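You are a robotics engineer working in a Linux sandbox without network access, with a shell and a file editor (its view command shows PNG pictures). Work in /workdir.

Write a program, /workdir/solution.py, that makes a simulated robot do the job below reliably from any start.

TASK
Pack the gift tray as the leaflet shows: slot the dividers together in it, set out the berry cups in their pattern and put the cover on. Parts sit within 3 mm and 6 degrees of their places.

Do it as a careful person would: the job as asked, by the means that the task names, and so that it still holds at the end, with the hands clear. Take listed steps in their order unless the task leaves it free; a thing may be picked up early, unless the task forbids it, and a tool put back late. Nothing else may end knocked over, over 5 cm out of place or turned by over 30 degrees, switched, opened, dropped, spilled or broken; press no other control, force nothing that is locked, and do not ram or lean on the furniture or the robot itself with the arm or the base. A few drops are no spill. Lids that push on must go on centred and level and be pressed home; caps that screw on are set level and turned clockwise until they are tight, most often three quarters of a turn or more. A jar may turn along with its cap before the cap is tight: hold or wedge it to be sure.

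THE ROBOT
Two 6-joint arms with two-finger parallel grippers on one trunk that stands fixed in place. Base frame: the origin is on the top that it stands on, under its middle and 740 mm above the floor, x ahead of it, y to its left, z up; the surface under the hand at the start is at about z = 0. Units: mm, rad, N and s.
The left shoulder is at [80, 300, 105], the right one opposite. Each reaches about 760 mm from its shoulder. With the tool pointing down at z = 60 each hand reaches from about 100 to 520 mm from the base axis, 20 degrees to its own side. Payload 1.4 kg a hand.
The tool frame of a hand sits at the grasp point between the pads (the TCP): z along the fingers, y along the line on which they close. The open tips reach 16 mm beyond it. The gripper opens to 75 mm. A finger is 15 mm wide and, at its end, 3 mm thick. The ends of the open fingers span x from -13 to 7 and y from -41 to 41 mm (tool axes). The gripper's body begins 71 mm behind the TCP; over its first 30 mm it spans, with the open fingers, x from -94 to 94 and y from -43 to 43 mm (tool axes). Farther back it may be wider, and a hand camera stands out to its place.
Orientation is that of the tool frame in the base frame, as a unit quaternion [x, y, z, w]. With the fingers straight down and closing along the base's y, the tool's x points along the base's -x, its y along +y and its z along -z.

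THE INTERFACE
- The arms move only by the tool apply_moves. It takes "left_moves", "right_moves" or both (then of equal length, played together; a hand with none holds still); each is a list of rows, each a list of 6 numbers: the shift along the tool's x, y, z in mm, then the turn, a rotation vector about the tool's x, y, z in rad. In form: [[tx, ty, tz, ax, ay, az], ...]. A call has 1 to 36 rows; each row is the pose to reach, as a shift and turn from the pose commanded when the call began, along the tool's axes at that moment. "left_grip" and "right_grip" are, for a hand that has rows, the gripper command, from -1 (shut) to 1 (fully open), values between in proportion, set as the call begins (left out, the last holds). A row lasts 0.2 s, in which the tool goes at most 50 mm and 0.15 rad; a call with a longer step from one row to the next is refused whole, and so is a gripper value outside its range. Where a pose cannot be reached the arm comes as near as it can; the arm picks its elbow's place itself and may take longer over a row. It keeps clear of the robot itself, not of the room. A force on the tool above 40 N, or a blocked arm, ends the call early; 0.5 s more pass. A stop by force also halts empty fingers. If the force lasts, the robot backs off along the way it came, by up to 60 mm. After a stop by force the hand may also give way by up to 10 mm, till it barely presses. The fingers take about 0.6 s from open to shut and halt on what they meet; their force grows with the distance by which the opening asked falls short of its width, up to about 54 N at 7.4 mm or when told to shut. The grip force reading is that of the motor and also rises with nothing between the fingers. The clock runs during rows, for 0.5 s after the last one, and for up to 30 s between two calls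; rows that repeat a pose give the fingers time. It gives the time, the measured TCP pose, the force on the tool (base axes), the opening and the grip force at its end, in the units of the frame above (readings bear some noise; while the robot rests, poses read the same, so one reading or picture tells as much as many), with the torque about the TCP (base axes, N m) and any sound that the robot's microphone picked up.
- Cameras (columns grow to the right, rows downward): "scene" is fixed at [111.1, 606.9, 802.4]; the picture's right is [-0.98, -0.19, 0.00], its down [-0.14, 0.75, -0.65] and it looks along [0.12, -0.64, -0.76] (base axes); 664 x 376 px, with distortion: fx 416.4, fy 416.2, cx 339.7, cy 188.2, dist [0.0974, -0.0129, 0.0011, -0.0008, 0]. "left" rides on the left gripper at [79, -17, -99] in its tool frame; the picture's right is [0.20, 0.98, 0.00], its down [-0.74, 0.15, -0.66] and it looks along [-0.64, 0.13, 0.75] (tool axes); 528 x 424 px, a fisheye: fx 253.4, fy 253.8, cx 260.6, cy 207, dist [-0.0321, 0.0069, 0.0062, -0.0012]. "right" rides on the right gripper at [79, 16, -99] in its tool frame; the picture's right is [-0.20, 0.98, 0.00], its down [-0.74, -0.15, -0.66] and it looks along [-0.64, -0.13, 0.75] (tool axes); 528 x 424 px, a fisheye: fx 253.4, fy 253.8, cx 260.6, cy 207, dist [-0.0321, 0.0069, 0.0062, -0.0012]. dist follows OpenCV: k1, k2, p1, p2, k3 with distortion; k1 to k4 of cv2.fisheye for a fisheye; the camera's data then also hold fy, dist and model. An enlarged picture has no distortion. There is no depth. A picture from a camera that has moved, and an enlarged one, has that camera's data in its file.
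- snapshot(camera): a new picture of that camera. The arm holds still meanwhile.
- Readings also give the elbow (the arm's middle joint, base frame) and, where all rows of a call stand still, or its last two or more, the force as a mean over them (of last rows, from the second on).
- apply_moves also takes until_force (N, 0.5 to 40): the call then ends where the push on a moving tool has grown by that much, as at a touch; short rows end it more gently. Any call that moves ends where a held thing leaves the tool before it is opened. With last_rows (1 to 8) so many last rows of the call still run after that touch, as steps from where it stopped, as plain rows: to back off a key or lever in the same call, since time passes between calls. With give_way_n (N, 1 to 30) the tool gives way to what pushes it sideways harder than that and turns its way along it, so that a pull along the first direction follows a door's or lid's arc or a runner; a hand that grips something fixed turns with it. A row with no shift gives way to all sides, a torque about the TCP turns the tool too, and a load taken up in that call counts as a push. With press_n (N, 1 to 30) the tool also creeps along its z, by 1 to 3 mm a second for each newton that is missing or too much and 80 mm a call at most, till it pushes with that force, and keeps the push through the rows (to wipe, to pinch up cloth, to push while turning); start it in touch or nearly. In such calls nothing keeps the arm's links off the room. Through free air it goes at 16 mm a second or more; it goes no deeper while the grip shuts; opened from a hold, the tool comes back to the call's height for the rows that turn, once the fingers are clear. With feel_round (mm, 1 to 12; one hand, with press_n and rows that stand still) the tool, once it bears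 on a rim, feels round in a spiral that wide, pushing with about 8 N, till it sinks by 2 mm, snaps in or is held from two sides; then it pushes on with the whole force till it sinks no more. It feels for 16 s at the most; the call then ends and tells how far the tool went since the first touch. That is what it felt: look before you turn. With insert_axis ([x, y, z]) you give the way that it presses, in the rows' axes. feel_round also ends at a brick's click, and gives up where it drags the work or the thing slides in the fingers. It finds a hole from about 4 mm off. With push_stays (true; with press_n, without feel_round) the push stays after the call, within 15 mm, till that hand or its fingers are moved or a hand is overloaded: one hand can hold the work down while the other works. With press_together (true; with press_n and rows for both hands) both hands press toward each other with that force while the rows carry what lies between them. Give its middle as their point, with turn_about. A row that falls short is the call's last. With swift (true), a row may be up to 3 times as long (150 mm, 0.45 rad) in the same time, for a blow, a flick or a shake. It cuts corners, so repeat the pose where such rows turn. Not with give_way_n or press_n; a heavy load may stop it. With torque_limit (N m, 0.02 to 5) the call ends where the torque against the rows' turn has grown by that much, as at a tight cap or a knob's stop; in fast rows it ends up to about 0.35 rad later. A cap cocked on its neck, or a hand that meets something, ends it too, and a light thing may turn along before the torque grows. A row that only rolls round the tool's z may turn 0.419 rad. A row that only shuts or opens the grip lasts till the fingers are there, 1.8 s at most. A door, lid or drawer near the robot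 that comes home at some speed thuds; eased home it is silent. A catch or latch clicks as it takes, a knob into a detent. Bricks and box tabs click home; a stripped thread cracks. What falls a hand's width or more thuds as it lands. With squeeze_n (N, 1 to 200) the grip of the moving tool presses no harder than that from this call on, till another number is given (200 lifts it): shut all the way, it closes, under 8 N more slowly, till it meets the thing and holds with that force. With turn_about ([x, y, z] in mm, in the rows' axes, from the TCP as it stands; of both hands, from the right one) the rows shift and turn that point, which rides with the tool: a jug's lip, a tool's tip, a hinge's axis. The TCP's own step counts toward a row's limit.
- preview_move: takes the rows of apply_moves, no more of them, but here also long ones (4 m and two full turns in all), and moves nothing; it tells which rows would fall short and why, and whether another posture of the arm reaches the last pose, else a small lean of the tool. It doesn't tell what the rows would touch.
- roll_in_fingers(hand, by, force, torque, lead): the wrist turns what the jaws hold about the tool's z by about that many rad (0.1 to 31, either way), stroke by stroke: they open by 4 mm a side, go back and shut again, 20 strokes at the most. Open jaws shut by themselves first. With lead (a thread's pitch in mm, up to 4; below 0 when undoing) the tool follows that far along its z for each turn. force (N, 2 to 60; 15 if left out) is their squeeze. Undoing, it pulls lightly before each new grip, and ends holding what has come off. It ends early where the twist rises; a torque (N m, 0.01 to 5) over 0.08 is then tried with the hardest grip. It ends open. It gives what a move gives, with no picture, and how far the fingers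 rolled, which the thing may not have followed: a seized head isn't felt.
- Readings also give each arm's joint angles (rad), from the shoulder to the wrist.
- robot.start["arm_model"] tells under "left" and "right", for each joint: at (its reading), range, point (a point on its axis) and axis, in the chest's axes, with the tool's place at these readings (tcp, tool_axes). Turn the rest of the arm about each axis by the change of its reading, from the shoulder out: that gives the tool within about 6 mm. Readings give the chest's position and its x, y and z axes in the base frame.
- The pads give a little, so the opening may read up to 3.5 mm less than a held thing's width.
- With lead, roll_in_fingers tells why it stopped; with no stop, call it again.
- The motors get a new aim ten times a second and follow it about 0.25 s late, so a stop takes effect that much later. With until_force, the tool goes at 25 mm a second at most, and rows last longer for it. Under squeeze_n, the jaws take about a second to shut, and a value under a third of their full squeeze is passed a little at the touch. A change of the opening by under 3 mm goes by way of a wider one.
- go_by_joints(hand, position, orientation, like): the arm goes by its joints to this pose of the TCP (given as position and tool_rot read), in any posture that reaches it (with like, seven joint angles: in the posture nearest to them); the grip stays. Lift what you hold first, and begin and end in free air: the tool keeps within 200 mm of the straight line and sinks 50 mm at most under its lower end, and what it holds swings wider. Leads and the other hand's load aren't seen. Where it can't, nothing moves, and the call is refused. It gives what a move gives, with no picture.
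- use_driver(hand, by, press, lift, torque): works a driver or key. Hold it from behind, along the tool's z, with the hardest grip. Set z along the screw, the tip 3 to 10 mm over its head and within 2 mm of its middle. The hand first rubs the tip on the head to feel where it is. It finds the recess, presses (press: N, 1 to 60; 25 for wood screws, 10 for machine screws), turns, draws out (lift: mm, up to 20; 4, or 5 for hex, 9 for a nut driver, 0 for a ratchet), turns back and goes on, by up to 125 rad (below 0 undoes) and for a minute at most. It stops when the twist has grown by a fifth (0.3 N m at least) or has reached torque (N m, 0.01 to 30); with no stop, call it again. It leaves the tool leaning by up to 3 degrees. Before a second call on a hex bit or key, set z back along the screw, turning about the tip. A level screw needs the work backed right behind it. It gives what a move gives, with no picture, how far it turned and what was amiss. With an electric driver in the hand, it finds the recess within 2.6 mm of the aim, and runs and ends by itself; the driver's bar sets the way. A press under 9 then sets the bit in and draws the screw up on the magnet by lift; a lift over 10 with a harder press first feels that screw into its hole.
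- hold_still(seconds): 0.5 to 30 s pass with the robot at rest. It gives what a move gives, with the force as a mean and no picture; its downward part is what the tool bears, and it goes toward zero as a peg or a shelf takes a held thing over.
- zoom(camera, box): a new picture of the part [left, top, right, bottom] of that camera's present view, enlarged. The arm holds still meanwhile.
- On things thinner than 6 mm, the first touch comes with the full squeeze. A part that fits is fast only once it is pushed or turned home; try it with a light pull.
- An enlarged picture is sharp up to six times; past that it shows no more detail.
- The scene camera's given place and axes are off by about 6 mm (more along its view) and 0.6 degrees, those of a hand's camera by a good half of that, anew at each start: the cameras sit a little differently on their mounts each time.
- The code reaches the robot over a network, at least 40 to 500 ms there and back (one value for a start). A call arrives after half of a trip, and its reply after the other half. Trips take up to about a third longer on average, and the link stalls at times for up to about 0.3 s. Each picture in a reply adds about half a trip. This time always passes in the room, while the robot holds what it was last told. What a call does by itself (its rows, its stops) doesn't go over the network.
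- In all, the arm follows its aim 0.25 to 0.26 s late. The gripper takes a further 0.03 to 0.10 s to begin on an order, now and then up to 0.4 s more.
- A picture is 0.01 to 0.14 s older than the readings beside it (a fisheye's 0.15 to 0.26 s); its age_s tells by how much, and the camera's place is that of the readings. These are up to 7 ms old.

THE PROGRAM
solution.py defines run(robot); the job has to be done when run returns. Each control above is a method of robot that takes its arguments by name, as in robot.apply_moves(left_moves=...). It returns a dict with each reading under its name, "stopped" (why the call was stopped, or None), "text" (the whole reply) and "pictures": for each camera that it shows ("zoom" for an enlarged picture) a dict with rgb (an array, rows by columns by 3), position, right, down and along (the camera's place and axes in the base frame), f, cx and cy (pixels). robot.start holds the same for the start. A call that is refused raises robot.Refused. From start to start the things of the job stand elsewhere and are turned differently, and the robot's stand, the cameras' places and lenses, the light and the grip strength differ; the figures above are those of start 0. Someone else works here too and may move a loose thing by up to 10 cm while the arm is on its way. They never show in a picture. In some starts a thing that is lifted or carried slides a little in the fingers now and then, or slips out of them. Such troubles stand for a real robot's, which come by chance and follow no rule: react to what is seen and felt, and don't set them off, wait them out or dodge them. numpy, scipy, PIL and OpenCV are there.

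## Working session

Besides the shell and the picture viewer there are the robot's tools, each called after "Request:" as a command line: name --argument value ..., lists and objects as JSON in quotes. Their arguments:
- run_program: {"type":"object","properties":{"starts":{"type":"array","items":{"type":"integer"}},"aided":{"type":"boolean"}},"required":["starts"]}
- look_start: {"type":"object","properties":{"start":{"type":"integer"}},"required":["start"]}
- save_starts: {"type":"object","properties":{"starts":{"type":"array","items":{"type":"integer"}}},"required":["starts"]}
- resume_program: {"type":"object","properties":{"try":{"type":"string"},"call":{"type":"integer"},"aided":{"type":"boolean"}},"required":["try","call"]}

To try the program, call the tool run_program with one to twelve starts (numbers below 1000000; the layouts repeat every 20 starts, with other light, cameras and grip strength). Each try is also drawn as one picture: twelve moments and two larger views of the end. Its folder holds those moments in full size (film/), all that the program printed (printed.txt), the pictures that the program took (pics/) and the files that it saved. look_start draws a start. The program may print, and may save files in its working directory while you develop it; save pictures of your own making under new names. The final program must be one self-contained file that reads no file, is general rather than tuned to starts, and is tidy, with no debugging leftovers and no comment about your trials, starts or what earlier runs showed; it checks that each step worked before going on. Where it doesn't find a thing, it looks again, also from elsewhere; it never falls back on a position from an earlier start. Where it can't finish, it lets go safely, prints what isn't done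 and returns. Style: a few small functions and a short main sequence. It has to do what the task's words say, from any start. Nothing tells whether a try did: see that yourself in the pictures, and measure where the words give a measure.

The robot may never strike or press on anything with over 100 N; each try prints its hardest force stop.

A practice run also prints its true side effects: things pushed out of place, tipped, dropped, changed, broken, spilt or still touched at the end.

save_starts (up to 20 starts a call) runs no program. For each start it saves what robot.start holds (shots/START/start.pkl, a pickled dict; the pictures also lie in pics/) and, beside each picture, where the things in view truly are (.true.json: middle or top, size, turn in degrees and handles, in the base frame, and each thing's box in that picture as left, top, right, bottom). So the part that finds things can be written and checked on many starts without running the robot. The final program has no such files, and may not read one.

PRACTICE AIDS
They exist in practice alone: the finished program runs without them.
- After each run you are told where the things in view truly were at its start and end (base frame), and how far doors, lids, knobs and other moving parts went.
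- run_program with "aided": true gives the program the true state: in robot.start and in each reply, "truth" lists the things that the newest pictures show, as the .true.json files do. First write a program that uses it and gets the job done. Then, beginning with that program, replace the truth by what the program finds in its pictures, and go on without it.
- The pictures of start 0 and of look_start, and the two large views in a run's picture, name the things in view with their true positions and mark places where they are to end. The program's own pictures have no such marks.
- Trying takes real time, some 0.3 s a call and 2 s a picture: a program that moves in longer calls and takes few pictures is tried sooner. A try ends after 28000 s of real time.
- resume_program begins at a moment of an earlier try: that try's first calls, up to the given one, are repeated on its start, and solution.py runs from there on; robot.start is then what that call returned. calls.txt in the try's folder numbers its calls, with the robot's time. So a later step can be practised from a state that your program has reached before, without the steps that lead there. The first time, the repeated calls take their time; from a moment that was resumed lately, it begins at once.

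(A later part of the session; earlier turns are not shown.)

```bash
cd /workdir; cat src/c_arm.py
```

```text
# ---------------------------------------------------------------- arms

SIDES, JOINTS = ("left", "right"), [0, 1, 3, 4, 5, 6]
FOLDED = (-0.3, 1.9, 1.35, np.pi / 2, 0)
FRICTION = np.array([5, 12, 10, 8, 7, 8]) / 1000
STAND, OFFSET, SAG, PLAY, LOCAL, TOOL = (slice(k, k + 6) for k in range(0, 36, 6))
DOUBT = np.concatenate([(25, 25, 3, 0.01, 0.01, 0.06), [0.05] * 6, [0.02] * 6, [0.002] * 6, [0.002] * 6, [1.5] * 3, [0.005] * 3])


class Arm:
    """One arm: its corrected kinematics, its camera and its moves."""

    def __init__(self, robot, side, stand):
        self.robot, self.side, self.stand = robot, side, stand
        model = {key: np.array(value, float) for key, value in robot.start["arm_model"][side].items()}
        chest = robot.start["chest position"]
        self.zero, self.limits = model["at"][JOINTS], model["range"][JOINTS].T + [[0.04], [-0.04]]
        self.axes, self.pivots = unit(model["axis"][JOINTS]), model["point"][JOINTS] + chest
        self.twists = np.zeros((6, 4, 4))
        self.twists[:, :3, :3], self.twists[:, :3, 3] = np.cross(np.eye(3), self.axes[:, None]), np.cross(self.pivots, self.axes)
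        self.end = pose(model["tcp"] + chest, Rotation.from_matrix(model["tool_axes"].T).as_rotvec())
        self.errors, self.cov = np.zeros(36), np.diag(DOUBT ** 2)
        self.lag = np.array([-FRICTION, FRICTION])
        self.joints, self.slack = self.zero, np.zeros(6)
        self.aim = self.partner = self.load = self.hold = None
        self.note(robot.start)
        self.cast = np.array([0, 0, 100.0])
        picture = Picture(robot.start["pictures"][side], self.cast)
        self.lens = inv(self.reading) @ picture.camera
        self.find_fingertips(picture, spread(3.5, 0.35), (18, 10, 6, 3, 2))

    def find_fingertips(self, picture, cov, reaches):
        """Corrects the camera's place on the gripper."""
        x, _, shares = fit([(picture, Fingertips(self.width), lambda x: inv(self.lens @ pose6(x)))], np.zeros(6), cov, reaches)
        if shares[0] > 0.6:
            self.lens = self.lens @ pose6(x)

    def chain(self, joints):
        """The tool, the joints' axes and their pivots in the base frame, as the readings have it."""
        turns = (joints - self.zero)[..., None, None]
        steps = np.eye(4) + np.sin(turns) * self.twists + (1 - np.cos(turns)) * (self.twists @ self.twists)
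        links = np.stack(list(itertools.accumulate(np.moveaxis(steps, -3, 0), np.matmul)), -3)
        axes, pivots = (np.einsum("...kij,kj->...ki", links[..., :3, :3], v) for v in (self.axes, self.pivots))
        return links[..., 5, :, :] @ self.end, axes, pivots + links[..., :3, 3]

    def truly(self, joints, errors=None):
        """The same in the board's frame, as they truly lie."""
        errors = self.errors if errors is None else errors
        tool, axes, pivots = self.chain(joints)
        lever = (tool[..., :3, 3] - 110 * tool[..., :3, 2])[..., None, :] - pivots
        weight = np.cross(axes, lever)[..., 2] / 300
        tool, axes, pivots = self.chain(joints + errors[..., OFFSET] + errors[..., LOCAL]
                                        + errors[..., SAG] * weight + errors[..., PLAY] * self.slack)
        stand = pose6(errors[..., STAND]) @ self.stand
        return stand @ tool @ pose6(errors[..., TOOL]), axes @ stand[..., :3, :3].swapaxes(-1, -2), moved(stand, pivots)

    @property
    def tool(self):
        return self.truly(self.joints)[0]

    def shoulder(self):
        return self.truly(self.joints)[2][0]

    def solve(self, goals, seed=None):
        """Postures that bring the tool to these poses, and how far each falls short. The turn gives way first."""
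        if seed is None:
            x, y, _ = (moved(inv(self.stand), goals[:, :3, 3]) - self.pivots[0]).T
            seed = np.c_[np.arctan2(y, x) * self.axes[0, 2], np.tile((0.4, 1.2, 1.2, np.pi / 2, 0), (len(goals), 1))]
        joints, weights = seed + np.zeros((len(goals), 6)), np.repeat([1, 60], 3)
        for _ in range(14):
            tool, axes, pivots = self.truly(joints)
            miss = gap(goals, tool) * weights
            if abs(miss).max() < 0.02:
                break
            slopes = np.concatenate([np.cross(axes, tool[:, None, :3, 3] - pivots), axes], -1) * weights
            for _ in range(2):
                step = np.linalg.solve(slopes @ slopes.swapaxes(1, 2) + 20 * np.eye(6), slopes @ miss[..., None])[..., 0]
                slopes[(joints <= self.limits[0]) & (step < 0) | (joints >= self.limits[1]) & (step > 0)] = 0
            joints = np.clip(joints + step / np.maximum(1, abs(step).max(1, keepdims=True) / 0.5), *self.limits)
        return joints, norm(miss, axis=1)

    def note(self, reply):
        """Takes in the readings of a reply."""
        joints = np.array(reply[self.side + "_joint angles"])[JOINTS]
        change, self.joints = joints - self.joints, joints
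        self.slack = np.clip(self.slack + change / 0.003, -1, 1)
        keep = np.ones(36)
        keep[LOCAL] = np.exp(-abs(change) / 0.5 - 0.01)
        self.errors = self.errors * keep
        self.cov = self.cov * np.outer(keep, keep) + np.diag(DOUBT ** 2 * (1 - keep ** 2))
        self.width = reply[self.side + "_width"]
        self.reading = pose(reply[self.side + "_position"], Rotation.from_quat(reply[self.side + "_tool_rot"]).as_rotvec())

    def look(self, tray, milky):
        """Takes a picture and corrects the arm's model by the board and the tray in it. Returns it and the tray's place."""
        picture, place = Picture(self.robot.snapshot(camera=self.side)["pictures"][self.side], self.cast, milky), tray.place
        hide_gripper(picture, self.lens, self.width)

        def board_seen(x):
            return inv(self.truly(self.joints, x[..., :36])[0] @ self.lens)
        views = [(picture, LANDMARKS, board_seen), (picture, tray.shapes[0], lambda x: board_seen(x) @ tray.place @ pose6(x[..., 36:]))]
        mean, doubt = np.r_[self.errors, np.zeros(6)], block_diag(self.cov, tray.DRIFT)
        for reaches in ((6, 3, 2), (20, 12, 6, 3, 2), (60, 40, 20, 12, 6, 3, 2))[int(self.cov[0, 0] == DOUBT[0] ** 2) * 2:]:
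            x, cov, shares = fit(views, mean, doubt, reaches)
            picture.shares = np.multiply(shares, 1.8 if milky else 1)
            if sum(picture.shares) > 0.35 * np.count_nonzero(picture.shares) > 0 and (x - mean) @ np.linalg.solve(doubt, x - mean) < 70:
                self.errors, self.cov, place = x[:36], cov[:36, :36], place @ pose6(x[36:])
                break
        else:
            picture.shares = [0, 0]
        picture.camera = self.tool @ self.lens
        return picture, place

    def play(self, rows, **options):
        """Sends rows in calls of at most 36. Tells whether they all ran."""
        if self.aim is None:
            self.aim, here = self.joints, self.chain(self.joints)[0]
            self.robot.go_by_joints(hand=self.side, position=here[:3, 3].tolist(),
                                    orientation=Rotation.from_matrix(here[:3, :3]).as_quat().tolist())
        aims = self.paced([self.aim, *rows], 48, 0.145)
        for first in range(0, len(aims), 36):
            batch = np.array(aims[first:first + 36])
            moves = vector6(inv(self.chain(self.aim)[0]) @ self.chain(batch)[0])
            reply = self.robot.apply_moves(**{self.side + "_moves": moves.tolist()}, **options)
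            self.note(reply)
            self.aim = batch[-1]
            if reply["stopped"] or "out of reach" in reply["text"]:
                self.aim = self.partner.aim = None
                return False
        return True

    def paced(self, postures, step, turn):
        """The way through these postures in rows of at most this step and turn."""
        rows = []
        for a, b in zip(postures, postures[1:]):
            tools = self.chain(np.linspace(a, b, 9))[0]
            strides = 8 * norm(gap(tools[1:], tools[:-1]).reshape(8, 2, 3), axis=2) / (step, turn)
            rows += list(np.linspace(a, b, int(strides.max()) + 2)[1:])
        return rows

    def follow(self, postures, step=35):
        """Moves through postures. The aim leads each joint by its friction, and lets that lead go at the end."""
        start, reached, lead, rows = self.joints, self.joints, self.lag.mean(0), []
        for row in self.paced([start, *postures], step, 0.12):
            moving = abs(row - reached) > 0.0012
            lead = np.where(moving, np.where(row > reached, self.lag[1], self.lag[0]), lead)
            reached = np.where(moving, row, reached)
            rows.append(reached + lead)
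        return self.play([*rows, rows[-1], reached + self.lag.mean(0)])

    def glide(self, goal, step=10, sway=None):
        """Moves the tool along a straight line, or in a zigzag that sways by this shift to either side of it."""
        start = self.tool
        shift, turn = gap(goal, start).reshape(2, 3)
        shares = np.linspace(0, 1, int(max(norm(shift) / step, norm(turn) / 0.06)) + 2)[1:, None]
        line = pose(start[:3, 3] + shares * shift, shares * turn) @ pose(turn=vector6(start)[3:])
        if np.any(sway):
            line[:-1, :3, 3] += np.outer((-1) ** np.arange(len(line) - 1), sway)
            line = np.repeat(line, 2, 0)
        return self.follow(self.solve(line, self.joints)[0])

    def off_by(self, goal, lever):
        """How far the tool is from a pose; turns count by this lever."""
        return norm(gap(goal, self.tool) * (1, 1, 0.5, lever / 2, lever / 2, lever))

    def settle(self, goal, within, lever=40):
        """Glides to a pose and trims till the tool is there. Tells whether it got near."""
        for trim in range(5):
            miss = self.off_by(goal, lever)
            if miss < within or miss > 6 and trim > 1 or not self.glide(goal):
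                break
        return self.off_by(goal, lever) < within + 2.5

    def grip(self, width, squeeze=200):
        rest = self.joints if self.aim is None else self.aim
        self.play([rest], **{self.side + "_grip": float(np.clip(width / 37.5 - 1, -1, 1)), "squeeze_n": squeeze})
```

```bash
cd /workdir; cat src/d_parts.py
```

```text
# ---------------------------------------------------------------- finding the parts

COMPASS = np.stack([np.cos(np.arange(48) * np.pi / 24), np.sin(np.arange(48) * np.pi / 24)], -1)
BERRY_Z, STEM_Z, COVER_TOP = 35.0, 48.5, 65.0


def ground(x, y):
    """The height of what a thing stands on there."""
    on_board = (x > BOARD[0][0]) & (x < BOARD[1][0]) & (abs(y) < BOARD[1][1])
    return np.where(np.maximum(abs(x), abs(y)) < 87, FLOOR_Z, on_board * BOARD_Z)


class Stem:
    """The red spot among a berry's leaves."""

    def point(self, seen):
        """The middle of what shows of it: from the side, that lies lower."""
        return 0, 0, STEM_Z - 4.8 - 6.3 * seen[:3, 2] @ unit(moved(seen, [(0, 0, STEM_Z)])[0])

    def find(self, picture, seen):
        """Its pixel, near where it is expected, or None."""
        point = moved(seen, [self.point(seen)])[0]
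        around = plane(np.arange(-24, 24.1, 0.5), np.arange(-24, 24.1, 0.5), 0)[..., :2]
        pixels = (picture.pixels(point) + around * picture.focal[0] / norm(point)).astype(np.float32)
        logs, labels = np.log(cv2.remap(picture.rgb, pixels, None, cv2.INTER_CUBIC).clip(0) + 4), picture.labels_at(pixels)
        red, leaves = logs[..., 0] - logs[..., 1], (labels == LEAF).astype(np.float32)
        spot = cv2.GaussianBlur(red, (0, 0), 2.4) - cv2.GaussianBlur(red, (0, 0), 8)
        score = spot * (labels > 0) * (norm(around, axis=-1) < 14) * np.minimum(cv2.GaussianBlur(leaves, (0, 0), 12) / 0.08, 1)
        peak = np.unravel_index(score.argmax(), score.shape)
        weights = np.maximum(spot - spot[peak] / 2, 0) * (norm(around - around[peak], axis=-1) < 5)
        return np.tensordot(weights, pixels, 2) / weights.sum() if score[peak] > 0.15 else None

    def matches(self, picture, seen, reach):
        pixel = self.find(picture, seen)
        return NO_MATCHES if pixel is None else (np.tile(self.point(seen), (60, 1)), np.tile(np.eye(2), (30, 1)), np.tile(pixel, 30), 60)


class CupShape(Outlined):
    """A paper cup and its berry: two convex bodies, given by the heights and radii of rings."""
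    by_light = 0.5
    RINGS = [[(0, 15.8), (4, 16.7), (9, 17.8), (13, 18.7), (18, 19.8), (22, 20.7)],
             [(22, 16.1), (28, 17.5), (35, 18.1), (41, 17.5), (44.5, 15), (47, 9.5)]]
    POINTS = np.array([[(*r * way, h) for h, r in body for way in COMPASS] for body in RINGS])

    def __init__(self, colour):
        self.colour = colour

    def extents(self, picture, seen):
        """For each body, point and direction in the picture: how far out the point lies."""
        return picture.pixels(moved(seen, self.POINTS)) @ COMPASS.T

    def outline(self, picture, seen):
        extents = self.extents(picture, seen)
        body, way = np.nonzero(extents.max(1) > extents.max(1)[::-1] - 1)
        points = self.POINTS[body, extents.argmax(1)[body, way]]
        keep = picture.labels_at(picture.pixels(moved(seen, points))) > 0
        return points[keep], COMPASS[way[keep]], np.full(keep.sum(), self.colour), np.full(keep.sum(), TEAL | WOOD)

    def match(self, picture, place):
        """How well the colours bear out a cup in this pose, and the picture's weight."""
        seen = inv(picture.camera) @ place
        middle, calyx = moved(seen, [(0, 0, 22), (0, 0, STEM_Z)])
        scale = picture.focal[0] / norm(middle)
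        pixels = picture.pixels(middle) + plane(range(-38, 39, 2), range(-38, 39, 2), 0).reshape(-1, 3)[:, :2] * scale
        labels = picture.labels_at(pixels)
        inside = ((pixels @ COMPASS.T)[:, None] <= self.extents(picture, seen).max(1)).all(2).any(1)
        leafy = norm(pixels - picture.pixels(calyx), axis=1) < 13 * scale
        ours, leaves = (labels & self.colour > 0) | (labels & (LEAF | RED) > 0) & leafy, labels == LEAF
        overlap = (ours & inside).sum() / (((ours | inside) & (labels > 0) & ~(leafy & ~ours)).sum() + 1)
        facing = np.clip(-seen[:3, 2] @ unit(calyx), 0, 0.5)
        return (overlap + ((leaves & leafy).sum() - (leaves & inside & ~leafy).sum() - 25 * facing * (labels[leafy] > 0).mean()).clip(-15, 15) / 100,
                (labels[inside] > 0).mean() ** 4 * scale ** 2)


def on_side(tilt):
    return pose((0, 0, 20)) @ about("y", tilt) @ pose((0, 0, -22))


def cup_poses(x, y):
    """How a cup with its middle over this spot may rest: upright, or on its side in any direction."""
    level = pose((x, y, ground(x, y)))
    return [level] + [level @ about("z", yaw) @ on_side(tilt) for tilt in (100, 78) for yaw in range(0, 360, 30)]


def measure_cup(pictures, cup, guesses):
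    """The best of these poses after fitting each to the nearest clear picture: its match by colour and by stem, and the pose."""
    shape = cup.shapes[0]
    views = sorted(pictures, key=lambda picture: -shape.match(picture, guesses[0])[1])[:3]
    results = []
    for guess in guesses:
        cov = spread((8, 8, 0.1), 0.03 if lean(guess) < 5 else (0.5, 0.5, 15))
        place, shares = fit_pose(views[:1], cup.shapes, guess, pose(moved(guess, [(0, 0, 22)])[0]), cov, (12, 6, 3, 2))
        scores, weights = np.array([shape.match(picture, place) for picture in views]).T
        results.append((scores @ weights / (weights.sum() + 0.1), shares[1], place))
    return max(results, key=lambda result: result[0] + 0.1 * result[1])


def cup_spots(pictures, colour):
    """Spots of a cup's size and colour, best first."""
    grid = plane(range(-240, 340, 4), range(-560, 600, 4), 22)
    grid[..., 2] += ground(grid[..., 0], grid[..., 1])
    votes, weight = np.zeros(grid.shape[:2]), 0.15
    for picture in pictures:
        seen = moved(inv(picture.camera), grid)
        pixels, scale = picture.pixels(seen), picture.focal[0] / norm(seen, axis=-1)
        sums = cv2.integral((picture.labels & colour > 0) * np.uint8(1) | (picture.labels == LEAF))
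        shares = []
        for half in (13, 42):
            (u0, v0), (u1, v1) = (np.moveaxis(np.clip(pixels + s * (half * scale[..., None] + 1), 0, picture.labels.shape[::-1]), -1, 0).astype(int) for s in (-1, 1))
            shares.append((sums[v1, u1] - sums[v0, u1] - sums[v1, u0] + sums[v0, u0]) / np.maximum((u1 - u0) * (v1 - v0), 1))
        trust = (picture.labels_at(pixels) > 0) * scale ** 3
        votes, weight = votes + trust * (shares[0] - shares[1]), weight + trust
    votes = cv2.blur(votes / weight, (3, 3))
    peaks = (votes == cv2.dilate(votes, np.ones((15, 15)))) & (votes > 0.2)
    return grid[peaks][np.argsort(-votes[peaks])]


RIBBONS = Boxes([((-92, -8, COVER_TOP - 0.3), (92, 8, COVER_TOP), RIBBON), ((-8, -92, COVER_TOP - 0.3), (8, 92, COVER_TOP), RIBBON)],
                ANY & ~RIBBON & ~PINK)


def flat_spot(pictures, colour, height, pattern):
    """A thing's pose on the board, roughly: where its colour, at this height, forms a square pattern."""
    grid = plane(range(-250, 420, 3), range(-600, 600, 3), height)
    labels = np.array([p.labels_on(grid) for p in pictures])
    trust = (labels > 0) * np.array([(200 / norm(grid - p.camera[:3, 3], axis=-1)) ** 3 for p in pictures])
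    score, place = best_match(grid, [((labels == colour) * trust).sum(0) / (trust.sum(0) + 0.02)],
                              lambda x, y: [pattern(*np.sort([abs(x), abs(y)], 0))], 48, range(-44, 45, 4))
    return place if score > 150 else None


def strip_line(pictures, colour, near):
    """The pose of a divider's middle line, roughly: along the points over the mat that show its colour from several sides."""
    grid, votes = np.array([plane(*(np.arange(-180, 181, 3) + near[:2, None]), z) for z in range(13, 80, 3)]), 0
    for picture in pictures:
        eye, pixels = picture.camera[:3, 3], picture.pixels(moved(inv(picture.camera), grid))
        behind = eye + (grid - eye) * (eye[2] - BOARD_Z) / (eye[2] - grid[..., 2:])
        labels = np.bitwise_or.reduce([picture.labels_at(pixels + step) for step in 2 * COMPASS[::12]])
        labels *= ((behind > np.add(MAT[0], 6)) & (behind < np.subtract(MAT[1], 6)))[..., :2].all(-1)
        votes = votes + np.where(labels & colour, 1, -1.0 * (labels > 0))
    filled = (votes >= 2) & (grid[..., 2] > ground(grid[..., 0], grid[..., 1]))
    score, place = best_match(grid[0], [(votes * filled).max(0)], lambda x, y: [1.0 * (abs(x) < 84) * (abs(y) < 5)], 30, range(0, 180, 3))
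    if score > 60:
        points = moved(inv(place), grid[filled])
        points = points[(abs(points[:, :2]) < (84, 20)).all(1)]
        (yaw, rise), middle = np.polyfit(points[:, 0], points[:, 1:], 1)
        return place @ pose((0, *middle), (0, -np.arctan(rise), yaw))


def slot_contrast(pictures, place, heights):
    """How clearly slots show between these heights of a divider."""
    points = np.array([plane(np.arange(-7, 7.1, 0.5) + x, [0], z)[:, 0] for x in (-PITCH / 2, PITCH / 2) for z in np.linspace(*heights, 5)])
    total = 0
    for picture in pictures:
        pixels = picture.pixels(moved(inv(picture.camera) @ place, points)).astype(np.float32)
        across = cv2.remap(picture.rgb, pixels, None, cv2.INTER_LINEAR).reshape(2, 5, -1, 3).mean(1)
        dips = norm(across[:, 7:-7] - (across[:, :-14] + across[:, 14:]) / 2, axis=-1)
        total += dips.max(1) @ (picture.labels_at(pixels) > 0).reshape(2, -1).all(1)
    return total


class Grip:
    """A way to hold a part: tool poses in its frame and what speaks against each. The openings are those to approach with,
    the least and the most when held, and to let go with. The tips may go deeper, till they touch the ground, and the part
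    may be rocked lengthwise as it goes in or out."""

    def __init__(self, poses, costs, openings, squeeze, deeper=0, sway=0):
        self.poses, self.costs, self.squeeze, self.deeper, self.sway = poses, costs(poses), squeeze, deeper, sway
        self.wide, self.least, self.most, self.loose = openings


class Part:
    """A part and where it is believed to be; its frame is at the middle of its underside.

    BULK: blocks that fill it. TURNS: the turns that leave it the same. GRIP: how it is usually held.
    STAGES: heights above its place where it is lined up, and how closely. TOLERANCE: how far off it may end.
    DRIFT, SLIP, SLIDES: how it may lie differently, sit differently in the fingers, and slide far in them.
    SURE: a match that leaves no doubt.
    """
    SURE, SLIDES = 0.4, [pose((0, 0, 10)), *turns("y", (-15, 15, -35, 35))]

    def __init__(self, name, shapes, place):
        self.name, self.shapes, self.place = name, shapes, place
        self.in_hand, self.lost, self.packed = None, place is None, False

    def blocks(self):
        return [] if self.place is None else [(self.place @ frame, half, rounding) for frame, half, rounding in self.BULK]

    def balls(self, place):
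        """Balls (x, y, z, radius) that fill it in this pose."""
        return np.array([(*point, rounding) for frame, half, rounding in self.BULK for point in moved(
            place @ frame, list(itertools.product(*(np.linspace(-h, h, int(h / 15) + 1 + (h > 0)) for h in half))))])

    def fitted(self, picture):
        """Its pose as a picture has it, and how well that matches."""
        place, shares = fit_pose([picture], self.shapes, self.place, self.place, self.DRIFT, (10, 6, 3, 2))
        return place, shares[0]

    def measure(self, picture, least=None):
        """Corrects its place by a picture. Tells whether the match is sure, or at least as good as asked."""
        place, match = self.fitted(picture)
        if match > self.SURE:
            self.place = place
        return match > (least or self.SURE)

    def measure_in_hand(self, picture, tool):
        """Corrects how it sits in the fingers."""
        pads = tool @ pose((0, 0, 8))
        for k, slip in enumerate([np.eye(4), *self.SLIDES]):
            guess = pads @ slip @ inv(pads) @ tool @ self.in_hand
            place, shares = fit_pose([picture], self.shapes, guess, pads, self.SLIP, (20, 10, 6, 3, 2))
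            if max(shares) > (0.6 if k else 0.35):
                self.in_hand = inv(tool) @ place
            if max(shares) > 0.6:
                break
        self.place = tool @ self.in_hand

    def miss(self, goal):
        """How far it is from a pose; 1 is as far as is tolerated."""
        return norm(vector6(inv(goal @ self.TURNS) @ self.place) / self.TOLERANCE, axis=1).min()


class Tray(Part):
    BULK, DRIFT = [block(*box) for box in TRAY], spread((0.6, 0.6, 0.01), (0.003, 0.003, 0.25))

    def __init__(self):
        super().__init__("tray", [Boxes([(*box, PURPLE) for box in TRAY], TEAL | WOOD)], np.eye(4))

    def spot(self, pictures):
        return flat_spot(pictures, PURPLE, 25, lambda across, along: np.select([along < 75, along < 97, along < 120], [0, 1, -1.0]))

    def covers(self, poses):
        """Which of these poses lie in or over the tray."""
        return abs((inv(self.place) @ poses)[..., :2, 3]).max(-1) < 80

    def holds(self, part):
        return part.place is not None and part.in_hand is None and self.covers(part.place)


class Strip(Part):
    BULK, TURNS = [block((-83, 0, 1), (83, 0, 27), 1)], turns("z", (0, 180))
    GRIP = Grip(pairs([pose((x, 0, z)) for x in (-50, -35, -20, -8, 4, 20, 35, 50) for z in (21, 24)], DOWN @ turns("y", (-22, -11, 0, 15)) @ pose((0, 0, -10))),
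                lambda poses: abs(poses[:, 0, 3] + 8) / 8 + poses[:, 2, 3] / 3, (14, 0.3, 3, 9), 25, sway=2)
    BY_EDGES = Grip(pairs(pose([(x, 1.5, 14) for x in (-42, -12, 12, 42)]) @ about("x", 90), pairs(turns("z", (0, 180)), turns("y", (-15, 0, 15))) @ pose((0, 0, -16))),
                    lambda poses: 30 * abs(poses[:, 0, 2]), (42, 23, 31, 40), 10, deeper=7)
    HOVER, STAGES, LEVER, TOLERANCE = 35, [(32, 1.2)], 85, (10, 2.2, 2.5, 0.1, 0.035, 0.03)
    DRIFT, SLIP = spread((1.5, 1.5, 1.0), (0.6, 0.7, 1.5)), spread((3, 0.3, 2), (0.3, 3, 0.4))

    def __init__(self, name, colour, holder):
        self.holder, self.colour = pose((*holder, BOARD_Z)) @ about("z", 90), colour
        super().__init__(name, [Boxes([((-84, -1, 0), (84, 1, 28), colour | PINK)], TEAL | PURPLE, 0.3)], self.holder)

    def find(self, pictures):
        """Finds it near where it was, however it stands or lies. If it lies, its slots tell which edge is its top."""
        line, middle = strip_line(pictures, self.colour, self.place[:3, 3]), pose((0, 0, 14))
        guesses = [self.place @ middle, *([] if line is None else line @ turns("x", range(-60, 91, 30)))]
        self.place, shares = max((fit_pose(pictures, self.shapes, guess @ inv(middle), guess, spread((12, 6, 6), (15, 4, 3)), (20, 12, 6, 3, 2))
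                                  for guess in guesses), key=lambda result: sum(result[1]))
        self.lost = sorted(shares)[-2] < self.SURE
        slots_up = slot_contrast(pictures, self.place, (17, 25)) > slot_contrast(pictures, self.place, (3, 11))
        if lean(self.place) > 135 or lean(self.place) > 45 and slots_up != (self.colour == GOLD):
            self.place = self.place @ middle @ about("x", 180) @ inv(middle)


class Cup(Part):
    BULK, TURNS = [block((0, 0, 20), (0, 0, 31), 20)], turns("z", range(0, 360, 15))
    GRIP = Grip(pairs(pose((0, 0, BERRY_Z)) @ DOWN @ turns("y", range(-130, 131, 10)), pose([(0, 0, -7), (0, 0, -11)])),
                lambda poses: np.tile([0, 3.0], len(poses) // 2) + 15 * np.maximum(poses[:, 2, 2], 0), (58, 30, 43, 46), 10)
    BY_ENDS = Grip(pose((0, 0, 23.5)) @ about("x", 90) @ turns("z", (0, 180)) @ pose((0, 0, -9)), lambda poses: 10, (68, 40, 54, 62), 10)
    HOVER, STAGES, LEVER, TOLERANCE = 52, [(52, 5), (5, 1.3)], 30, (2, 2, 4, 0.08, 0.08, 10)
    SURE, SLIP, SLIDES = 0.6, spread((0.7, 0.3, 1.5), (2.5, 0.7, 0.3)), []

    def __init__(self, name, colour):
        super().__init__(name, [CupShape(colour), Stem()], None)

    def fitted(self, picture):
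        """A slanting look tells little of how far away the cup stands."""
        by_colour, by_stem, place = measure_cup([picture], self, [self.place])
        sight = unit(moved(place, [(0, 0, BERRY_Z)])[0] - picture.camera[:3, 3]) * (1, 1, 0)
        place[:3, 3] -= sight * (sight @ (place - self.place)[:3, 3]) * norm(sight) ** 6
        return place, max(by_colour + 0.15 * (norm((place - self.place)[:3, 3]) < 5), by_stem)


class Cover(Part):
    BULK, TURNS = [block((-92, -92, 0), (92, 92, COVER_TOP)), block((0, 0, 70), (0, 0, 70), 20)], turns("z", range(0, 360, 90))
    GRIP = Grip(pairs(turns("z", range(0, 360, 30)), pose((0, 0, COVER_TOP + 10)) @ DOWN @ turns("y", (-30, -15, 0)) @ pose((0, 0, -10))),
                lambda poses: 0, (60, 22, 44, 56), 30)
    HOVER, STAGES, LEVER, TOLERANCE = 57, [(57, 4), (34, 1.5), (6, 1.5)], 90, (2.2, 2.2, 4, 0.04, 0.04, 0.05)
    DRIFT, SLIP = spread((6, 6, 1), (2, 2, 4)), spread((3, 1, 3), (2, 4, 3))

    def __init__(self):
        super().__init__("cover", [RIBBONS], None)

    def fitted(self, picture):
        """It may also lie aslant on other things."""
        place, match = super().fitted(picture)
        if match < 0.7:
            aslant, shares = fit_pose([picture], self.shapes, self.place, self.place, spread(20, 10), (40, 20, 10, 6, 3, 2))
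            if shares[0] > match + 0.1:
                return aslant, shares[0]
        return place, match

    def spot(self, pictures):
        place = flat_spot(pictures, RIBBON, BOARD_Z + COVER_TOP, lambda across, along: (along < 92) * np.select([across < 9, across < 30], [1, -0.3]))
        return None if place is None else raised(place, BOARD_Z)
```

```bash
cd /workdir; cat src/e_bench.py
```

```text
# ---------------------------------------------------------------- keeping clear

def hand_balls(width, camera):
    """Balls (x, y, z, radius) that fill the gripper, in the tool's frame."""
    finger = [(4, 14.5, 1.5), (-3, 14.5, 1.5), (4, 0, 2.3), (-7, 0, 2.3), (-17, 0, 2.3), (4, -14, 3.3), (-10, -14, 3.3),
              (-23, -14, 3.3), (2, -33, 7), (-16, -33, 7), (-34, -33, 7), (0, -52, 10), (-28, -52, 10), (-54, -54, 10), (-87, -68, 10)]
    return np.array([(x, s * (width / 2 + r), z, r) for x, z, r in finger for s in (-1, 1)]
                    + [(x, y, -86, 16) for x in (-5, -40, -75) for y in (-48, -16, 16, 48)]
                    + [(-44, 0, -130, 32), (-44, 0, -180, 32), (45, 0, -110, 15), (*camera + (4, 0, -7), 23)])


def depth_to(blocks, points):
    """How far each point is from the nearest of these blocks."""
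    least = np.full(points.shape[:-1], np.inf)
    for frame, half, rounding in blocks:
        beyond = abs((points - frame[:3, 3]) @ frame[:3, :3]) - half
        least = np.minimum(least, norm(np.maximum(beyond, 0), axis=-1) + np.minimum(beyond.max(-1), 0) - rounding)
    return least


LEAFLET = pose((228, 10, 0)) @ about("y", 27)
FURNITURE = [block((-2000, -2000, -100), (2000, 2000, 0)), block(*BOARD), *(block(*box) for box in HOLDER_BLOCKS), block((0, -225, 0), (4, 225, 300), 0, LEAFLET),
             block((-900, -900, 0), (900, -640, 900)), block((430, -900, 0), (900, 900, 900))]
LAYER = block((-400, -700, 0), (400, 700, 100))


class Bench:
    """The arms and the parts, and moves that keep clear of them."""

    def __init__(self, robot, stand, parts):
        self.arms = [Arm(robot, side, stand) for side in SIDES]
        self.arms[0].partner, self.arms[1].partner = self.arms[::-1]
        self.tray, self.parts = Tray(), parts

    def robot_blocks(self, arm):
        """The robot's mast and its arms' feet."""
        stand = pose6(arm.errors[STAND]) @ arm.stand
        return [block((-15, -15, 0), (15, 15, 45), 35, stand), block((0, 0, 0), (0, 0, 900), 30, stand @ pose((0, 0, 85)) @ about("y", -20)),
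                *(block((60, y, low), (60, y, 105), radius, stand) for y in (-300, 300) for low, radius in ((0, 40), (105, 60))),
                *(block((25, y - 100, 0), (95, y + 100, 5), 0, stand) for y in (-300, 300))]

    def others(self, without):
        return [b for part in self.parts if part is not without and not part.lost for b in part.blocks()]

    def obstacles(self, arm, without):
        """What an arm has to keep clear of. The other hand counts if it holds something, as it then stays where it is."""
        other = arm.partner
        hand = [block(ball[:3], ball[:3], ball[3] + 12, other.tool) for ball in hand_balls(other.width, other.lens[:3, 3])] if other.load else []
        return [*FURNITURE, *self.robot_blocks(arm), *self.tray.blocks(), *self.others(without), *hand]

    def clearance(self, arm, postures, blocks, width=None):
        """For each posture, the least distance between these blocks and the wrist, the hand and its load."""
        tool, _, pivots = arm.truly(postures)
        balls = hand_balls(width or arm.width, arm.lens[:3, 3])
        if arm.load and not width:
            balls = np.vstack([balls, arm.load.balls(arm.load.in_hand)])
        points = np.concatenate([moved(tool, balls[:, :3]), pivots[:, 2:5]], 1)
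        return (depth_to(blocks, points) - np.r_[balls[:, 3], 60, 55, 55]).min(1)

    def travel(self, arm, goal):
        """Goes to a posture, straight or up and over, whichever keeps clearer and above the loose things."""
        ends = np.array([arm.joints, goal])
        tools, ways = arm.truly(ends)[0], [ends]
        blocks = [*self.obstacles(arm, arm.load), block((-80, -45, -200), (90, 45, 0), 25, arm.partner.tool)]
        for height in (100, 125, 150, 180, 220):
            lifted = tools.copy()
            lifted[:, 2, 3] = np.maximum(tools[:, 2, 3], height)
            ways.append(np.insert(ends, 1, arm.solve(lifted, ends)[0], 0))

        def cost(way):
            rows = np.array(arm.paced(way, 12, 0.1))
            return (np.maximum(22 - self.clearance(arm, rows, blocks), 0) ** 3
                    + 20 * np.clip(5 - self.clearance(arm, rows, [LAYER]), 0, 40) + 60).sum()
        return arm.follow(np.repeat(min(ways, key=cost)[1:], 2, 0)[:-1])

    def use(self, arm):
        """Swings the other arm out of the way, if it is empty."""
        other = arm.partner
        aside = np.array([(yaw, *FOLDED) for yaw in (-0.9, -0.6, -0.3, 0)])
        if abs(aside - other.joints).max(1).min() > 0.1 and not other.load:
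            self.travel(other, aside[np.minimum(self.clearance(other, aside, FURNITURE), 70).argmax()])

    def view(self, arm, target, heading=0.0):
        """Takes a picture of a place from the clearest posture near at hand."""
        goals = pose((*target[:2], 30)) @ pairs(turns("z", range(0, 360, 15)), DOWN @ turns("y", range(-45, 31, 15))) @ pose((-10, 0, -135))
        postures, short = arm.solve(goals)
        cost = (short + np.maximum(25 - self.clearance(arm, postures, self.obstacles(arm, arm.load) + [LAYER]), 0) * 5 + 8 * abs(postures - arm.joints).max(1)
                + 60 * goals[:, 2, 2] + 20 * goals[:, :2, 0] @ (np.cos(heading), np.sin(heading)))
        self.use(arm)
        self.travel(arm, postures[cost.argmin()])
        return self.look(arm)

    def look(self, arm):
        """Takes a picture, and notes whether the tray is where it was."""
        picture, place = arm.look(self.tray, all(part.packed or isinstance(part, Cover) for part in self.parts))
        self.move_tray(place)
        if picture.shares[1] > 0.25 or self.tray.covers(arm.tool):
            self.tray.lost = picture.shares[1] <= 0.25
        return picture

    def move_tray(self, place):
        """Corrects the tray's place. What lies in it goes along."""
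        for part in filter(self.tray.holds, self.parts):
            part.place = place @ inv(self.tray.place) @ part.place
        self.tray.place = place

    def in_view(self, picture, part):
        """Whether a good deal of the part would show in the picture."""
        points = part.balls(part.place)[:, :3]
        sight = np.linspace(points, picture.camera[:3, 3], 20)
        return ((picture.labels_on(points) > 0) & (depth_to(self.others(part), sight).min(0) > 0)).mean() > 0.5

    def nearest_arm(self, place):
        return min(self.arms, key=lambda arm: norm(arm.shoulder()[:2] - place[:2]))
```

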